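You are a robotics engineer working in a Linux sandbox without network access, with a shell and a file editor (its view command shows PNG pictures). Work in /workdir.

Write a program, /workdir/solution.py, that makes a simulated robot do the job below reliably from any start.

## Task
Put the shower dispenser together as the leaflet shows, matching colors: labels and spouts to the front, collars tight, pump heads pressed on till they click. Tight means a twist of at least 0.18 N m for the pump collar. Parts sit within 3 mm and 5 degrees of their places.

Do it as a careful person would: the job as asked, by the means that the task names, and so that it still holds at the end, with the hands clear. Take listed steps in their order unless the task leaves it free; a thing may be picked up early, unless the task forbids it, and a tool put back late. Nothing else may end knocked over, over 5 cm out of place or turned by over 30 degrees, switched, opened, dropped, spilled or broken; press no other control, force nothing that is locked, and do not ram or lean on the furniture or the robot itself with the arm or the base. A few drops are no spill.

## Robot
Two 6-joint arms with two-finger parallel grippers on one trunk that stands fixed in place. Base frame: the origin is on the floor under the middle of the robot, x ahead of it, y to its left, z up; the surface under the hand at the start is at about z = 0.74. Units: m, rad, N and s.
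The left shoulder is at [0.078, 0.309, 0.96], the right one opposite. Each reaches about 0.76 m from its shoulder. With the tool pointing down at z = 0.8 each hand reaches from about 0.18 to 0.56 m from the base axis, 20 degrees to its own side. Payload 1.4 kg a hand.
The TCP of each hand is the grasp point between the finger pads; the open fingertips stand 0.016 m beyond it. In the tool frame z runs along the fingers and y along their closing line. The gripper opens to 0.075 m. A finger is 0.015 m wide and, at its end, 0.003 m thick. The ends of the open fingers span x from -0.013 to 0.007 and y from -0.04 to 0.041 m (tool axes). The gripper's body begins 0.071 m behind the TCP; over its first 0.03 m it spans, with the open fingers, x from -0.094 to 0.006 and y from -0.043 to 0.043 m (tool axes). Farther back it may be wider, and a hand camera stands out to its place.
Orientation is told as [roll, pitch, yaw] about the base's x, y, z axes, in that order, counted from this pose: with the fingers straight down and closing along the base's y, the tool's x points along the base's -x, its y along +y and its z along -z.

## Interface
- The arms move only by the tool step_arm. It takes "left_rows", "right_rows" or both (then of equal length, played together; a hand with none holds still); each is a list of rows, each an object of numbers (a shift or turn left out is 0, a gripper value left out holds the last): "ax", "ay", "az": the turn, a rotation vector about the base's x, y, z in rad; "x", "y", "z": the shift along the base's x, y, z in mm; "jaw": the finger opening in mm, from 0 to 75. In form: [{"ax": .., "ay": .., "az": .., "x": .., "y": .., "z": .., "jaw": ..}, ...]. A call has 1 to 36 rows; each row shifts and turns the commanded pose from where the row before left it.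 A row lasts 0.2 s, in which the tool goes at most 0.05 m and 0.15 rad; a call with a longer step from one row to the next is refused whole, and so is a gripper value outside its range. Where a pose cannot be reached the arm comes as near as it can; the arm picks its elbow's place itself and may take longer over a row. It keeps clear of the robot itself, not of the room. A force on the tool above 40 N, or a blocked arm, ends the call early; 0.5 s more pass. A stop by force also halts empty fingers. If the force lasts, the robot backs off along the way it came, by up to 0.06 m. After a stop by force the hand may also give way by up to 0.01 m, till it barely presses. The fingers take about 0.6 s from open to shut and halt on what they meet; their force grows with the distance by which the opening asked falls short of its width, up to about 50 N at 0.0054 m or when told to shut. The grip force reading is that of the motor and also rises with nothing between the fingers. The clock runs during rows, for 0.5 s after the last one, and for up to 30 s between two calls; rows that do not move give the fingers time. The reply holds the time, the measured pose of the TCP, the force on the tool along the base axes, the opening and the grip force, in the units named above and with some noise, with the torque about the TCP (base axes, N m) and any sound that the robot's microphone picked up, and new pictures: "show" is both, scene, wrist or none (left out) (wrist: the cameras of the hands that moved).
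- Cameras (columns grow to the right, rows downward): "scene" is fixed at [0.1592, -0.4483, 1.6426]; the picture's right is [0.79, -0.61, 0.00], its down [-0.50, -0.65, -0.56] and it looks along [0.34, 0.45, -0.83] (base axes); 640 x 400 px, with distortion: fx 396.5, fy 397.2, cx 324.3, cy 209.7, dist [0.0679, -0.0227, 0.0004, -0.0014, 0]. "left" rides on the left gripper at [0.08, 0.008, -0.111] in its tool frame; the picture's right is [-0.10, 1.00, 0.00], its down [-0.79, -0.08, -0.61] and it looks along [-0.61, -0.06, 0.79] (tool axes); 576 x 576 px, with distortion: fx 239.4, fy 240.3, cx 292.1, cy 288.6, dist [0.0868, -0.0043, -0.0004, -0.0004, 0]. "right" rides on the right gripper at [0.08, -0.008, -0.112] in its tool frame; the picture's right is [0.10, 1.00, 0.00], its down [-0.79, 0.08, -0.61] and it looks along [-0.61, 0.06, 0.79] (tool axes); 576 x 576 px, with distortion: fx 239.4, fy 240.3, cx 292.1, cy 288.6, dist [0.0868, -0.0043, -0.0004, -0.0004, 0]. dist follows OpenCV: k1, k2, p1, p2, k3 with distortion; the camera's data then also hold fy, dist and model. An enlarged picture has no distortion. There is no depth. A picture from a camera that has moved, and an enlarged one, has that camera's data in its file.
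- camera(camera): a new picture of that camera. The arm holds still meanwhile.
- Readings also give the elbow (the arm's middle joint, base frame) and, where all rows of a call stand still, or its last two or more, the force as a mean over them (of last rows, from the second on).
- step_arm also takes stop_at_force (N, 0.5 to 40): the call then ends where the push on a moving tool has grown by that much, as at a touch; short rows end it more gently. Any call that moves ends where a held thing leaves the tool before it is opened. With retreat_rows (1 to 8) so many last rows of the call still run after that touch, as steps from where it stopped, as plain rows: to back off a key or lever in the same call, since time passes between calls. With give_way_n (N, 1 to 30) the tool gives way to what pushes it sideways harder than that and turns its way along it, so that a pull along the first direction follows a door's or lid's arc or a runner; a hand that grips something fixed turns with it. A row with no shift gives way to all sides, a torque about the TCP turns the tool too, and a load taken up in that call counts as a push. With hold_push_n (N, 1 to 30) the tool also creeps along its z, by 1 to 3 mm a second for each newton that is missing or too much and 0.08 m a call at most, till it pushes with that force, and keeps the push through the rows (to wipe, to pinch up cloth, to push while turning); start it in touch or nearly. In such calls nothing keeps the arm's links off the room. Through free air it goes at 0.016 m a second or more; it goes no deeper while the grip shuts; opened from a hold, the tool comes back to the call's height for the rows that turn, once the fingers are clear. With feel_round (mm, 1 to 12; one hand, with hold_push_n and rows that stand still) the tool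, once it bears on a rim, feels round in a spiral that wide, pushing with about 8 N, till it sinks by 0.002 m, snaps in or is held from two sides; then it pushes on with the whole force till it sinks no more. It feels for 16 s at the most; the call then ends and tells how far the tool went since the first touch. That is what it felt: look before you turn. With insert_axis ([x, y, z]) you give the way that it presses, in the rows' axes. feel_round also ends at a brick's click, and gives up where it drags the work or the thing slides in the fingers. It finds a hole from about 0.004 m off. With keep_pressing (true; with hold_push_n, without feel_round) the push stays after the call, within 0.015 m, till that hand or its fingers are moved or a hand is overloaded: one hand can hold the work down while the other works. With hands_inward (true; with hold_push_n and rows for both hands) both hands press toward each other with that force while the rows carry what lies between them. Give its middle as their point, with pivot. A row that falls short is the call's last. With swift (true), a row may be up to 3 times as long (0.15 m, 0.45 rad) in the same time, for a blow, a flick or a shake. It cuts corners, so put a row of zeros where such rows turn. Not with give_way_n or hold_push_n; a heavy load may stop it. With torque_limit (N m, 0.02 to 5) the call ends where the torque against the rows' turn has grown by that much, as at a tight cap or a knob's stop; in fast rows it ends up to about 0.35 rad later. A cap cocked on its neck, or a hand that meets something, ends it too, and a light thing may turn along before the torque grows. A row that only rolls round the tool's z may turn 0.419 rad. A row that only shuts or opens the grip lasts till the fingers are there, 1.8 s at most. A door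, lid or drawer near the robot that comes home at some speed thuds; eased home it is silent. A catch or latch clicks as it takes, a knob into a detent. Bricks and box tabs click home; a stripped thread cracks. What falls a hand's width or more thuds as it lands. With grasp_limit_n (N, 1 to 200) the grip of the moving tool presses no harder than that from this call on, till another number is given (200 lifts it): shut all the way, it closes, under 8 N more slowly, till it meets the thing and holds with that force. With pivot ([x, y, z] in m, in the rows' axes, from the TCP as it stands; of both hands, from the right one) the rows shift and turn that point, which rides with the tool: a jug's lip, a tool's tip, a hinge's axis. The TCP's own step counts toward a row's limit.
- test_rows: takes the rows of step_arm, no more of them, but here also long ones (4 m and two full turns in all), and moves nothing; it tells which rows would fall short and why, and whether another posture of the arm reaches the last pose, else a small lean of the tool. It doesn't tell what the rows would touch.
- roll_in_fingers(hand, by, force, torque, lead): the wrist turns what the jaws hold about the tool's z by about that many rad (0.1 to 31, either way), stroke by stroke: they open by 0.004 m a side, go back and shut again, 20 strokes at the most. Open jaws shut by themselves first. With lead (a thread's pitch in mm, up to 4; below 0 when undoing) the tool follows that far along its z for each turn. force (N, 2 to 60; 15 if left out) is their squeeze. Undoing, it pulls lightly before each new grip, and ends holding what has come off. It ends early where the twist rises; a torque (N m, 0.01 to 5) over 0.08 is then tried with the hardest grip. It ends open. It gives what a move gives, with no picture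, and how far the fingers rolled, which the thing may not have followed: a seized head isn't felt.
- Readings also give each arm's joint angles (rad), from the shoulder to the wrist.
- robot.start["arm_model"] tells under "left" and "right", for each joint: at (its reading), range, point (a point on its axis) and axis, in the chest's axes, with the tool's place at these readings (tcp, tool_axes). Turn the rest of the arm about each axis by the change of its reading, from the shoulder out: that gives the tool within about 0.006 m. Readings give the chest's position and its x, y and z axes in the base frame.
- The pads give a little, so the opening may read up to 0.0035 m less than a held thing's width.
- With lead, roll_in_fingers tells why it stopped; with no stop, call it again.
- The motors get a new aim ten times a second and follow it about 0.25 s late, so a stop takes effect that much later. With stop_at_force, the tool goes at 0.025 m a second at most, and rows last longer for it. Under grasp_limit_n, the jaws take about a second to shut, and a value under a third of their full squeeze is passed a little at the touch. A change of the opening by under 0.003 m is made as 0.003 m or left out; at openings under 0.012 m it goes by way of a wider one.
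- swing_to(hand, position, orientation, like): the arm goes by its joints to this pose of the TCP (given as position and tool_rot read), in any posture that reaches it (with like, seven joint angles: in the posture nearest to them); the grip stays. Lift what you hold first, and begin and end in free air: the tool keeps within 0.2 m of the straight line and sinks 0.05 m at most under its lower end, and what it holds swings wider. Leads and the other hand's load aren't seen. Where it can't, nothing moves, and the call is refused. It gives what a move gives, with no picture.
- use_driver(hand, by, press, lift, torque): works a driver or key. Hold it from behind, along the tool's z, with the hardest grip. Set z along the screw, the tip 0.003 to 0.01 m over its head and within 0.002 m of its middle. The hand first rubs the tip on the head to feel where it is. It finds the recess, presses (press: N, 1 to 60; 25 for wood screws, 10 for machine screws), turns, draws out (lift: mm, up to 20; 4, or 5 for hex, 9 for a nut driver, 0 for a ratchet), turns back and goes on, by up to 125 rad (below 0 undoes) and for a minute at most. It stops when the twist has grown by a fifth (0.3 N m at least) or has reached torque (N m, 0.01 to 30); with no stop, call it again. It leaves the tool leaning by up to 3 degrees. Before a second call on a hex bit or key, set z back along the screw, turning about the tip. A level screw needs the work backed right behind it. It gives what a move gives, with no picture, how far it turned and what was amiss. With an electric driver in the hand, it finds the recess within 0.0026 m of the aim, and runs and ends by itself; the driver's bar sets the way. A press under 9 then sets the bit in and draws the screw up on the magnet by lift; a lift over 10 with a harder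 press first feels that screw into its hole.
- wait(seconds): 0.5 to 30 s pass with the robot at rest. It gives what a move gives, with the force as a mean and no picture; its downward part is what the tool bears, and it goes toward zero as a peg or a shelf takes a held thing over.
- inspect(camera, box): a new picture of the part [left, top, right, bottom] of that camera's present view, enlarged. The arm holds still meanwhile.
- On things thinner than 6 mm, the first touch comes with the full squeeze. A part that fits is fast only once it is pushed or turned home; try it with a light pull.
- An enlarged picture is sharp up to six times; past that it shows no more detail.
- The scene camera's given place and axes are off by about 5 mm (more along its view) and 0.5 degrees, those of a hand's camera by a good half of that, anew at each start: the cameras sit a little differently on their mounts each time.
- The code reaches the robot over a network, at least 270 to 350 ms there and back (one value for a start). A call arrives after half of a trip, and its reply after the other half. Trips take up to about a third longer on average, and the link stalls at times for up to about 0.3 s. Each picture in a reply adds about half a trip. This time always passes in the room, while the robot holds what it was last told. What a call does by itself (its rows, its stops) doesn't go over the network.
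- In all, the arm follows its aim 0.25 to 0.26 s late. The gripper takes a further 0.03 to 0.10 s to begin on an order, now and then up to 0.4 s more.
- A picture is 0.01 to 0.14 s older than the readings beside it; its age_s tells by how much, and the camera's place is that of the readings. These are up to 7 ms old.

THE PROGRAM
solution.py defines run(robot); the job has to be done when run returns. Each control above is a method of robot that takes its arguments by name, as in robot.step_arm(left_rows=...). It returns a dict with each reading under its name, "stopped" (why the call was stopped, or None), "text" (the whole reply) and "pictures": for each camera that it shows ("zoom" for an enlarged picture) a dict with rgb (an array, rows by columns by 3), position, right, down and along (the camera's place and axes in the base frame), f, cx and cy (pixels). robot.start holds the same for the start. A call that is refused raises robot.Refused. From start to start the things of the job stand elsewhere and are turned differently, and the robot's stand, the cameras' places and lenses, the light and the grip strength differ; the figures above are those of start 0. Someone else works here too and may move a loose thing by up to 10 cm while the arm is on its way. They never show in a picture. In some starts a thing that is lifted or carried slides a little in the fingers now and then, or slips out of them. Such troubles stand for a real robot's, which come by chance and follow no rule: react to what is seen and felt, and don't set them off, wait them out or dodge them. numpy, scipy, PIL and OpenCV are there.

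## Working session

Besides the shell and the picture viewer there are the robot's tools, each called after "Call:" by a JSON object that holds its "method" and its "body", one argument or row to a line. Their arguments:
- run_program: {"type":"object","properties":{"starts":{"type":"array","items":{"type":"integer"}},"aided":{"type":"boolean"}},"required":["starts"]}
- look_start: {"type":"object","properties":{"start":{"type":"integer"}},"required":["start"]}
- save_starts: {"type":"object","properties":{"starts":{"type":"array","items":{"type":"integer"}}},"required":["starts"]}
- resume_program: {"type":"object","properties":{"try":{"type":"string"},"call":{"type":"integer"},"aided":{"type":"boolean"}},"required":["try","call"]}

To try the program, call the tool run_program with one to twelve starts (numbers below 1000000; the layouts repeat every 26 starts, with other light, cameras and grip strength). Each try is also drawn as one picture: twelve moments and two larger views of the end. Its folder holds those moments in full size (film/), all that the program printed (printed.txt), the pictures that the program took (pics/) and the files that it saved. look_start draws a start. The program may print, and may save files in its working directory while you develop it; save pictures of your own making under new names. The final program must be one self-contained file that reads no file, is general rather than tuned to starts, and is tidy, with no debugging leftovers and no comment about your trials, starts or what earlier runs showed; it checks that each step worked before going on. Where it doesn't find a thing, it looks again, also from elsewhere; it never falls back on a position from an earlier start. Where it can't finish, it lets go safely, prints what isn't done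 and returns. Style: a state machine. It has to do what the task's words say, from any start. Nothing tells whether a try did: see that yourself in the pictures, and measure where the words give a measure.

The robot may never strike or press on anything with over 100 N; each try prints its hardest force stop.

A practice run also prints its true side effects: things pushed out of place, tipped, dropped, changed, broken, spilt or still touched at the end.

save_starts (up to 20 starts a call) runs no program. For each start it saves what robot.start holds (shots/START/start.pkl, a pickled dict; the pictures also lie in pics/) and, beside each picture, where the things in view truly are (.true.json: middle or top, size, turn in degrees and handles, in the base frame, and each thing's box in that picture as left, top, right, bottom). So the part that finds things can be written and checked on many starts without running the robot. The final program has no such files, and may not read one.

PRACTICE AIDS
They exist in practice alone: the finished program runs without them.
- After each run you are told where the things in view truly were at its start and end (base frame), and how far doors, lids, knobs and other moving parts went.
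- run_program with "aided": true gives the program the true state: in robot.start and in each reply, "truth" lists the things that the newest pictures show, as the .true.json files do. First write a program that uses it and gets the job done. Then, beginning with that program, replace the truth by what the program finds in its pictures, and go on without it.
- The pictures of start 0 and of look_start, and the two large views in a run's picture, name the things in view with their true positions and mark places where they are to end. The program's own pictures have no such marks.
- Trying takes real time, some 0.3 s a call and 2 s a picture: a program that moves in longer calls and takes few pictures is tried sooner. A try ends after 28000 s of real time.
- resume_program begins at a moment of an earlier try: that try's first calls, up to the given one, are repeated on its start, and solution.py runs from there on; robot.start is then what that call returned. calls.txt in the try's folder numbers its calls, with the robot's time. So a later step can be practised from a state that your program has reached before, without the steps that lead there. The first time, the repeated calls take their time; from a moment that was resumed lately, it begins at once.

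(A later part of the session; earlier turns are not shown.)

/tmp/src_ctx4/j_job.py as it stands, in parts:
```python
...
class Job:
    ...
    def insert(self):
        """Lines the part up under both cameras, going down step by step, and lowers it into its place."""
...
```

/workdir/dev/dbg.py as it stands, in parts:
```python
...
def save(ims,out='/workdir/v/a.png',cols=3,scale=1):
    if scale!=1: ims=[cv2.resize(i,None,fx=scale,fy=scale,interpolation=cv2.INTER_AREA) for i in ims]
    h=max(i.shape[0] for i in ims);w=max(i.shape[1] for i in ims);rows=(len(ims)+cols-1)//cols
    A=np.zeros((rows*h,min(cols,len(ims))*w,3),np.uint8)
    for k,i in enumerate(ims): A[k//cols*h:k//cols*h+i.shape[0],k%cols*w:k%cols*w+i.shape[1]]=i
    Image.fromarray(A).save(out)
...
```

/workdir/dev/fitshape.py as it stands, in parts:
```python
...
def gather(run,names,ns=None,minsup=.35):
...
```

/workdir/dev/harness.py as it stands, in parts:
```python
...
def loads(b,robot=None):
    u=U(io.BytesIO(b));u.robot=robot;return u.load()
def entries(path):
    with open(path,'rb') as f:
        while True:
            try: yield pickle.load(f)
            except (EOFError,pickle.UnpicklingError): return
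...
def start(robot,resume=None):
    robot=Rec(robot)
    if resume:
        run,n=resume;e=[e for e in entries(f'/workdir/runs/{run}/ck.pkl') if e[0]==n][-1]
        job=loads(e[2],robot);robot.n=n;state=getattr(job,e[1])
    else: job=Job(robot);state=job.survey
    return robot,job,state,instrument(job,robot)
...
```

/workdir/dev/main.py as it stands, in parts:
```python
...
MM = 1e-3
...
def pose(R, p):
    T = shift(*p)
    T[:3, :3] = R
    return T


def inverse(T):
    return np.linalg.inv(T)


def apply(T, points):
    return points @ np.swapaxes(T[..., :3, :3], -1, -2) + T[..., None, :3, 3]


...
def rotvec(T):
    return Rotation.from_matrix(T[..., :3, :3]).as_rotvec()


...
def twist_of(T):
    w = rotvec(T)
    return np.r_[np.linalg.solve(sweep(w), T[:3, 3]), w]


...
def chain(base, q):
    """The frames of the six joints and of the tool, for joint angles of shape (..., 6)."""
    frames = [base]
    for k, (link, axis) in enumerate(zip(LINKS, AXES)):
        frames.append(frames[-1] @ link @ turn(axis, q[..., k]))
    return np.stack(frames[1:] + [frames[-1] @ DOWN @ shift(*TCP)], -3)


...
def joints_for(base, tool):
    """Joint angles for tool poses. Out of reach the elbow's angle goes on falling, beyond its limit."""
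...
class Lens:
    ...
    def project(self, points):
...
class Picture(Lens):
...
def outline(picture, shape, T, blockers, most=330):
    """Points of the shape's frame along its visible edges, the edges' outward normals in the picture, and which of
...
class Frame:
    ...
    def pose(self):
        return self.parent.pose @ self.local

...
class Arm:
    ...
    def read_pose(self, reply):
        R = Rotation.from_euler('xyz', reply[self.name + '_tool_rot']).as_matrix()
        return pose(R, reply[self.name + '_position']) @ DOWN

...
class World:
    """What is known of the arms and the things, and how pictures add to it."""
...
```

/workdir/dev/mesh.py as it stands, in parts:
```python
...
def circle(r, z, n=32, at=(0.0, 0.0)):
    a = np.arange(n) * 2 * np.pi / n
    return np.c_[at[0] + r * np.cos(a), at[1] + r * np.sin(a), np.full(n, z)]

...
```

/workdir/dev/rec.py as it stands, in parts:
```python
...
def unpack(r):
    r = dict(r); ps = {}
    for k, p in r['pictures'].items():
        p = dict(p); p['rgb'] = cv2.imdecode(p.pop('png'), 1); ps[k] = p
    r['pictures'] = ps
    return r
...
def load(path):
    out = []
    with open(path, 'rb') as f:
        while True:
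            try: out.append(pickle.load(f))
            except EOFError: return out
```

View /workdir/v/a.png

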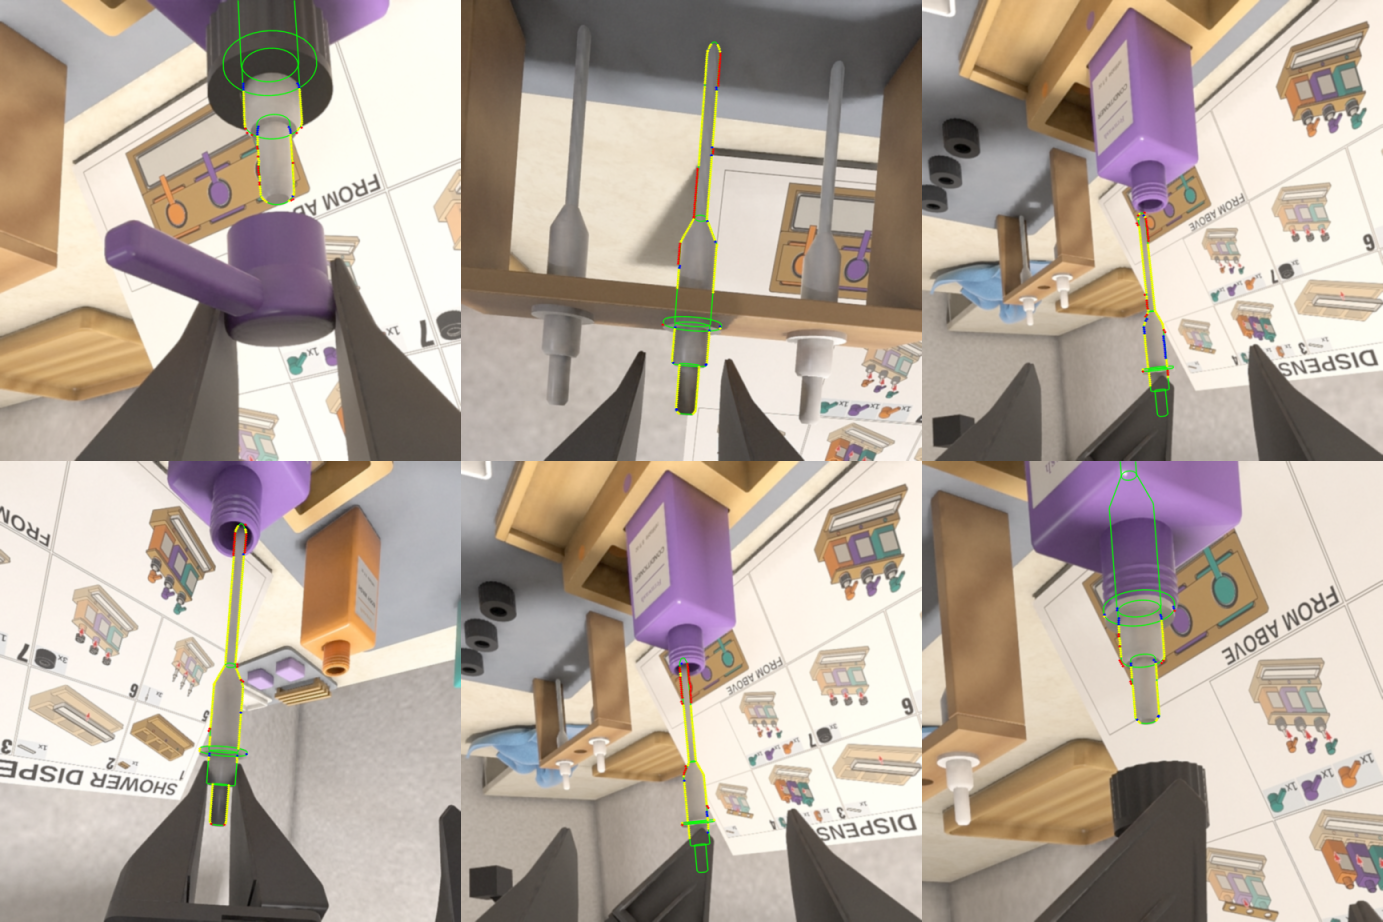

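```bash
cd /workdir && cat > /tmp/a.py <<'E'
import sys;sys.path.insert(0,'/workdir')
from dev.fitshape import *
obs=gather('013_start30',['pump 2'],[38,64,76,77,79,83],.4)
ims=[]
for o in obs:
    p=o['p'];c=p.project(apply(o['T'],np.array([[0,0,.122]])))[0];h=p.f[0]/o['T'][2,3]*.028*(o['T'][2,3]/apply(o['T'],np.array([[0,0,.122]]))[0,2]);s=230/h
    im=cv2.warpAffine(np.uint8(255*(p.rgb/255)**.9),np.array([[s,0,230-s*c[0]],[0,s,230-s*c[1]]]),(460,460),flags=cv2.INTER_CUBIC)
    X_,_,_=outline(p,PUMP.shape,o['T'],o['bl'],most=100)
    for q in (p.project(apply(o['T'],X_))-c)*s+230: cv2.circle(im,(int(q[0]*16),int(q[1]*16)),14,(255,0,0),-1,cv2.LINE_AA,4)
    ims.append(im)
save(ims)
E
time python3 /tmp/a.py
```

```text
real	0m1.134s
user	0m1.191s
sys	0m0.114s
```

View /workdir/v/a.png

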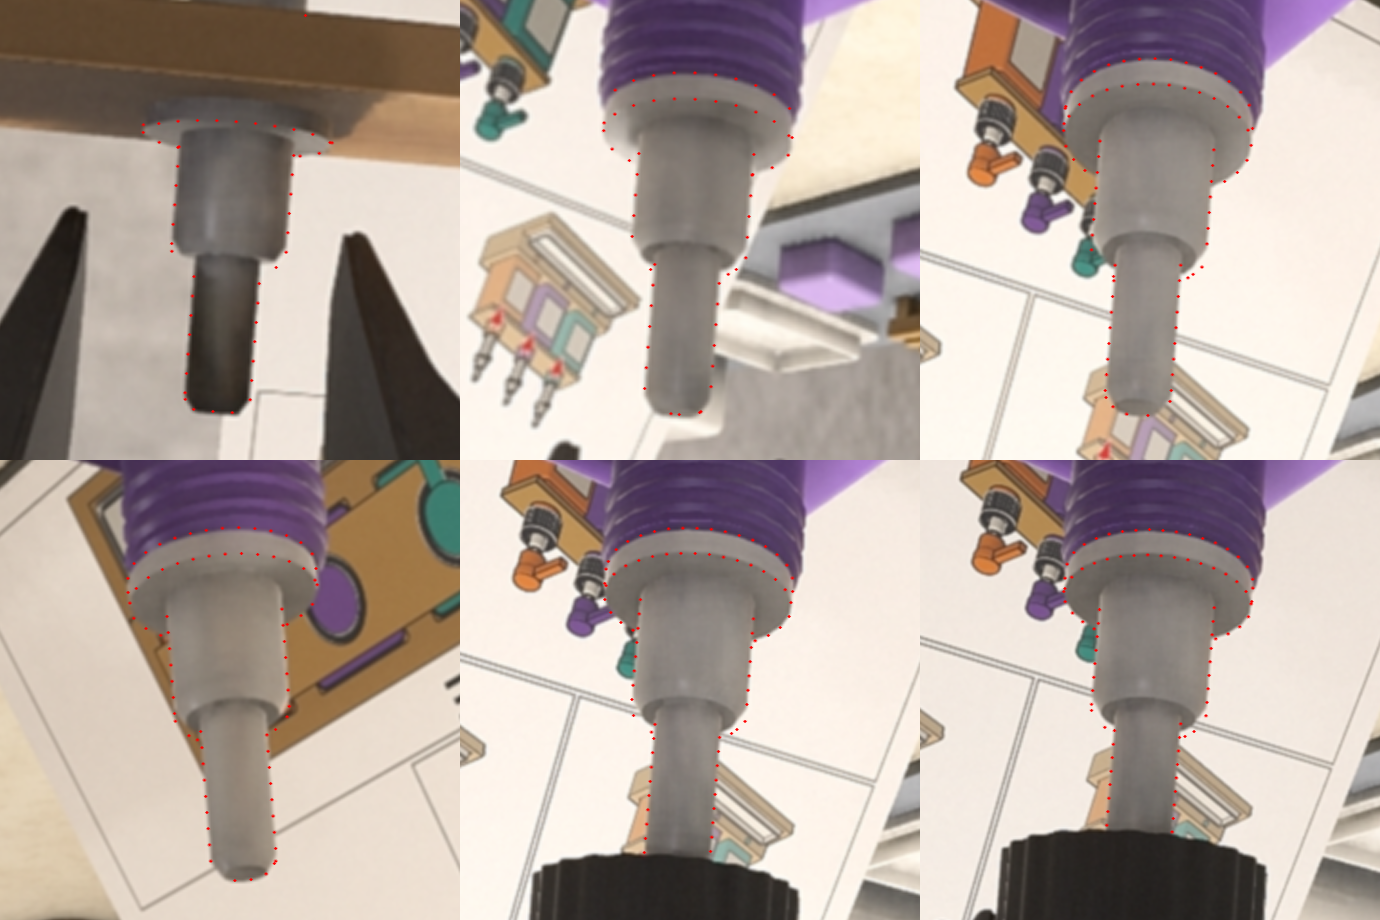

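```bash
cd /workdir && cat > /tmp/a.py <<'E'
import sys;sys.path.insert(0,'/workdir')
from dev.dbg import *
from harness import entries,loads
job=loads([e for e in entries('runs/014_start30/ck.pkl') if e[1]=='align'][0][2]);a=job.world.arms[0];cmd=a.command
print(np.degrees(a.lead))
for n,name,kw,r,tag in entries('runs/014_start30/rec.pkl'):
    if n<178: continue
    if 'left_rows' in kw:
        for row in kw['left_rows']:
            T=chain(a.mount,cmd)[-1];T=pose(Rotation.from_rotvec([row.get(k,0) for k in('ax','ay','az')]).as_matrix()@T[:3,:3],T[:3,3]+np.array([row.get(k,0) for k in 'xyz'])*MM);cmd=joints_for(a.mount,T)
        print(n,'cmd ',np.degrees(cmd),len(kw['left_rows']),'read',np.degrees(joints_for(a.mount,a.read_pose(r))),r['left_mean force'] if 'left_mean force' in r else '')
    elif kw.get('camera')=='left':
        p=Picture(list(rec.unpack(r)['pictures'].values())[0],None);print(n,' '*52,'read',np.degrees(joints_for(a.mount,p.read@inverse(a.eye))))
E
python3 /tmp/a.py
```

```text
[[-0.46 -0.67 -0.59 -0.68 -0.76 -0.67]
 [ 0.46  0.94  0.23  0.91  0.82  0.69]]
178                                                      read [-22.27  44.79  52.91  50.    -4.83 -12.2 ]
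180 cmd  [-23.85  47.01  51.04  51.21  -1.31 -13.24] 2 read [-23.8   45.27  52.55  50.65  -1.57 -12.91] 
181                                                      read [-23.8   45.09  52.99  50.37  -1.51 -12.88]
183 cmd  [-23.74  45.56  52.69  50.87   0.51 -13.64] 5 read [-23.78  45.09  53.58  50.45   0.1  -13.06] [4.21, -1.8, 1.23]
184 cmd  [-23.69  45.32  52.03  50.75   0.21 -13.18] 3 read [-23.71  45.19  53.37  50.54  -0.   -13.02] [-0.36, 0.0, -0.88]
185                                                      read [-23.72  45.03  53.72  50.28   0.09 -13.02]
187 cmd  [-23.66  45.17  52.51  50.6    0.05 -12.99] 4 read [-23.75  45.09  53.58  50.54   0.05 -12.99] [0.37, -0.19, -0.77]
188 cmd  [-23.65  45.13  51.72  50.65  -0.03 -12.89] 3 read [-23.75  45.23  52.73  50.96   0.04 -12.96] [-2.85, 1.07, -2.04]
189 cmd  [-23.64  45.18  52.44  50.11  -0.07 -12.85] 3 read [-23.77  45.05  53.16  50.28   0.07 -12.99] [5.0, -2.09, 1.57]
190                                                      read [-23.77  44.9   53.55  49.95   0.1  -13.  ]
192 cmd  [-23.79  46.78  53.26  50.12  -0.08 -13.03] 4 read [-23.85  45.21  54.06  49.94   0.04 -13.01] [-1.35, 0.94, 0.81]
193 cmd  [-23.86  47.59  53.76  48.79  -0.09 -13.13] 3 read [-23.88  45.36  54.07  49.07   0.07 -12.99] [-3.71, 1.93, 1.87]
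194                                                      read [-23.86  45.17  54.53  48.7    0.1  -13.02]
196                                                      read [-23.86  45.16  54.54  48.69   0.1  -13.02]
```

```bash
cd /workdir && cat > /tmp/a.py <<'E'
import sys;sys.path.insert(0,'/workdir')
from dev.dbg import *
from harness import entries,loads
for run in ('013_start30','013_start36','014_start30'):
  D={'left':[],'right':[]};last=None
  for n,name,kw,r,tag in entries(f'runs/{run}/rec.pkl'):
    if n==0 and run[:3]=='013':
        w=World(rec.unpack(r));A={a.name:a for a in w.arms};last=r;moved=None
        if run=='013_start30': A30=A
        print(run,[a.eye[:3,3]*1e3 for a in w.arms],r['left_position'],r['pictures']['left']['position'],r['pictures']['left']['right'])
    elif n==0: A=A30
    elif name=='step_arm': last=r;moved='left' if 'left_rows' in kw else 'right'
    elif name in('inspect','camera') and last:
        a=A[kw['camera']];p=Picture(list(rec.unpack(r)['pictures'].values())[0],None)
        T=a.read_pose(last);d=twist_of(inverse(T)@p.read@inverse(a.eye));D[a.name].append(np.r_[d[:3]*1e3,np.degrees(d[3:]),T[:3,:3]@d[:3]*1e3,moved==a.name])
  for k,d in D.items():
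    d=np.array(d)
    for m in(0,1):
        e=d[d[:,-1]==m] if len(d) else []
        if len(e): print(k,'moved' if m else 'still',len(e),np.median(e,0)[:-1],'mad',np.median(abs(e-np.median(e,0)),0)[:-1]*1.5)
E
python3 /tmp/a.py
```

```text
013_start30 [array([  79.47,    8.51, -111.59]), array([  80.06,   -7.61, -111.32])] [0.3008, 0.1556, 0.9976] [0.22 0.17 1.11] [ 0.11  0.99 -0.02]
left still 15 [ 0.58 -0.01 -0.14 -0.07 -0.05  0.05 -0.23  0.38 -0.37] mad [0.05 0.08 0.21 0.02 0.03 0.02 0.08 0.17 0.13]
left moved 14 [ 0.32 -0.22  0.35 -0.09 -0.02  0.02 -0.02 -0.05 -0.48] mad [0.35 0.42 0.37 0.06 0.07 0.02 0.15 0.22 0.18]
right still 14 [-0.02 -0.21  0.13  0.02  0.1  -0.02  0.28  0.02 -0.07] mad [0.1  0.16 0.14 0.04 0.03 0.01 0.23 0.19 0.09]
right moved 22 [-0.03 -0.13 -0.04  0.02  0.06 -0.01 -0.02 -0.14  0.04] mad [0.22 0.16 0.35 0.05 0.03 0.03 0.24 0.16 0.5 ]
013_start36 [array([  80.16,    8.82, -111.3 ]), array([  80.26,   -7.61, -111.43])] [0.2862, 0.4256, 0.9921] [0.21 0.43 1.1 ] [0.1 1.  0. ]
left still 4 [ 0.18 -0.56 -0.56 -0.12  0.06  0.09 -0.78  0.24  0.02] mad [0.06 0.02 0.09 0.01 0.01 0.01 0.03 0.07 0.03]
left moved 6 [-0.09 -0.31 -0.02 -0.05 -0.01 -0.03 -0.12 -0.28  0.1 ] mad [0.03 0.3  0.07 0.03 0.03 0.01 0.02 0.34 0.15]
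right still 1 [ 0.11 -0.14  0.02  0.02  0.01 -0.   -0.11 -0.14 -0.01] mad [0. 0. 0. 0. 0. 0. 0. 0. 0.]
right moved 8 [-0.   -0.48 -0.06  0.14  0.17  0.02  0.47  0.05  0.05] mad [0.14 0.32 0.28 0.09 0.07 0.05 0.34 0.09 0.28]
left moved 9 [ 0.4   0.07  0.27 -0.06 -0.05  0.01 -0.01  0.24 -0.5 ] mad [0.19 0.22 0.11 0.03 0.06 0.01 0.41 0.16 0.14]
right still 6 [-0.21 -0.12 -0.02  0.05  0.05  0.    0.17 -0.04  0.19] mad [0.08 0.08 0.18 0.01 0.03 0.   0.14 0.02 0.16]
```

```bash
cd /workdir && cat > /tmp/a.py <<'E'
import sys;sys.path.insert(0,'/workdir')
from dev.dbg import *
from harness import entries,loads
for run in ['013_start30','013_start33','013_start36']+['011_start%d'%k for k in (26,27,28,29,31,32)]:
  D={'left':[],'right':[]};last=None;seq=[]
  for n,name,kw,r,tag in entries(f'runs/{run}/rec.pkl'):
    if n==0:
        w=World(rec.unpack(r));A={a.name:a for a in w.arms};last=r;moved=None
    elif name=='step_arm': last=r;moved='left' if 'left_rows' in kw else 'right'
    elif name in('inspect','camera') and last:
        a=A[kw['camera']];q=list(r['pictures'].values())[0];u,_,vt=np.linalg.svd(np.c_[q['right'],q['down'],q['along']]);R=pose(u@vt,q['position'])
        E=inverse(a.read_pose(last))@R;D[a.name].append(np.r_[E[:3,3]*1e3,np.degrees(rotvec(E)),moved==a.name,n])
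    if n<=1 and name!='step_arm': 
        for q in r['pictures'].values(): pass
    if run=='013_start30' and name=='step_arm' and 40<n<62: print(n,np.array(r['left_position'])*1e3,np.array(r['left_tool_rot'])*1e3,np.array(r['left_joint angles'])*1e3)
  for k,d in D.items():
    d=np.array(d);print(run,k,'start',A[k].eye[:3,3]*1e3,np.degrees(rotvec(A[k].eye)),'first',d[0,:3],'median',np.median(d[1:],0)[:6],len(d))
E
python3 /tmp/a.py; python3 -c "
import pickle;s=pickle.load(open('/workdir/shots/0/start.pkl','rb'));print({k:v for k,v in s['pictures']['left'].items() if k!='rgb'},s['left_position'],s['left_tool_rot'])"
```

```text
41 [ 468.9  194.1 1008.1] [  54. -888. -956.] [  84.   94.    0. 1794.  546.  977. -623.]
43 [ 468.8  194.4 1008. ] [  54. -888. -956.] [  82.   94.    0. 1794.  546.  977. -623.]
46 [ 468.8  194.4 1008. ] [  54. -888. -956.] [  82.   94.    0. 1794.  546.  977. -623.]
49 [ 468.7  194.5 1008. ] [  54. -888. -956.] [  82.   94.    0. 1796.  546.  977. -623.]
50 [ 468.7  194.5 1008. ] [  54. -888. -956.] [  82.   94.    0. 1796.  546.  977. -623.]
53 [ 468.6  194.5 1008. ] [  54. -888. -956.] [  82.   94.    0. 1796.  546.  977. -623.]
54 [ 468.6  194.5 1008. ] [  54. -888. -956.] [  82.   93.    0. 1796.  546.  977. -623.]
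57 [ 468.6  194.6 1008. ] [  54. -888. -956.] [  82.   93.    0. 1796.  546.  976. -623.]
60 [ 468.5  194.6 1008. ] [  54. -888. -956.] [  82.   93.    0. 1796.  546.  976. -625.]
61 [ 468.5  194.6 1008. ] [  54. -888. -956.] [  82.   93.    0. 1796.  546.  976. -625.]
013_start30 left start [  79.47    8.51 -111.59] [-28.41 -31.43  91.71] first [  79.37    8.61 -111.58] median [  80.09    8.35 -111.45  -28.49  -31.43   91.76] 29
013_start30 right start [  80.06   -7.61 -111.32] [-30.65 -27.76  81.04] first [  79.96   -7.51 -111.32] median [  79.86   -7.76 -111.4   -30.58  -27.7    81.04] 36
013_start33 left start [  80.78    8.41 -111.56] [-28.31 -31.39  91.83] first [  80.78    8.31 -111.56] median [  80.7     7.79 -111.67  -28.39  -31.35   91.78] 10
013_start33 right start [  80.58   -8.42 -111.63] [-30.6  -27.69  81.15] first [  80.49   -8.52 -111.53] median [  80.51   -7.86 -111.92  -30.58  -27.68   81.1 ] 3
013_start36 left start [  80.16    8.82 -111.3 ] [-28.53 -31.52  91.73] first [  79.97    8.61 -111.3 ] median [  80.18    8.16 -111.37  -28.57  -31.41   91.71] 10
013_start36 right start [  80.26   -7.61 -111.43] [-30.72 -27.89  80.99] first [  80.36   -7.71 -111.43] median [  79.88   -7.69 -111.71  -30.45  -27.85   81.02] 9
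011_start26 left start [  79.09    7.9  -111.49] [-28.41 -31.25  91.85] first [  78.89    7.8  -111.5 ] median [  79.72    8.88 -111.21  -28.35  -31.38   91.8 ] 5
011_start26 right start [  79.57   -7.46 -111.58] [-30.55 -27.62  81.2 ] first [  79.67   -7.46 -111.58] median [  79.75   -7.61 -111.3   -30.55  -27.7    81.2 ] 4
011_start27 left start [  80.84    8.08 -111.4 ] [-28.56 -31.4   91.72] first [  80.74    8.08 -111.4 ] median [  80.47    7.44 -111.71  -28.52  -31.34   91.77] 5
011_start27 right start [  79.94   -8.02 -111.38] [-30.56 -27.71  81.09] first [  79.74   -7.92 -111.38] median [  79.84   -7.75 -111.3   -30.61  -27.73   80.99] 4
011_start28 left start [  79.52    7.46 -111.29] [-28.45 -31.35  91.74] first [  79.32    7.36 -111.28] median [  79.44    7.87 -110.92  -28.47  -31.37   91.74] 5
011_start28 right start [  79.68   -7.65 -111.67] [-30.54 -27.7   81.07] first [  79.78   -7.65 -111.67] median [  79.35   -7.85 -111.51  -30.56  -27.7    81.01] 4
011_start29 left start [  79.19    7.43 -111.14] [-28.36 -31.48  91.76] first [  79.19    7.53 -111.14] median [  79.45    7.48 -110.92  -28.4   -31.39   91.67] 5
011_start29 right start [  79.45   -7.62 -111.54] [-30.45 -27.82  81.07] first [  79.35   -7.72 -111.44] median [  79.74   -8.44 -111.15  -30.44  -27.74   81.09] 4
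011_start31 left start [  81.03    8.06 -111.54] [-28.43 -31.4   91.77] first [  81.03    8.06 -111.54] median [  80.92    7.65 -112.28  -28.42  -31.46   91.7 ] 2
011_start31 right start [  80.14   -7.99 -111.78] [-30.5  -27.75  81.06] first [  80.04   -8.09 -111.78] median [nan nan nan nan nan nan] 1
011_start32 left start [  80.71    7.11 -111.71] [-28.45 -31.46  91.8 ] first [  80.51    7.01 -111.71] median [  79.73    7.21 -111.43  -28.46  -31.34   91.84] 5
011_start32 right start [  80.08   -8.18 -111.55] [-30.6  -27.75  81.13] first [  80.18   -8.18 -111.55] median [  80.16   -7.69 -111.63  -30.59  -27.77   81.04] 4
{'position': array([0.1996, 0.4501, 1.1053]), 'right': array([0.0932, 0.9956, 0.0103]), 'down': array([ 0.7958, -0.0807,  0.6002]), 'along': array([ 0.5984, -0.0477, -0.7998]), 'f': 239.4, 'cx': 292.1, 'cy': 288.6, 'fy': 240.3, 'dist': array([ 0.0868, -0.0043, -0.0004, -0.0004,  0.    ]), 'model': 'radial', 'age_s': 0.051} [0.2773, 0.4446, 0.9929] [0.014, 0.014, 0.003]
numpy/_core/fromnumeric.py:3860: RuntimeWarning: Mean of empty slice.
  return _methods._mean(a, axis=axis, dtype=dtype,
numpy/_core/_methods.py:136: RuntimeWarning: invalid value encountered in divide
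  ret = um.true_divide(
```

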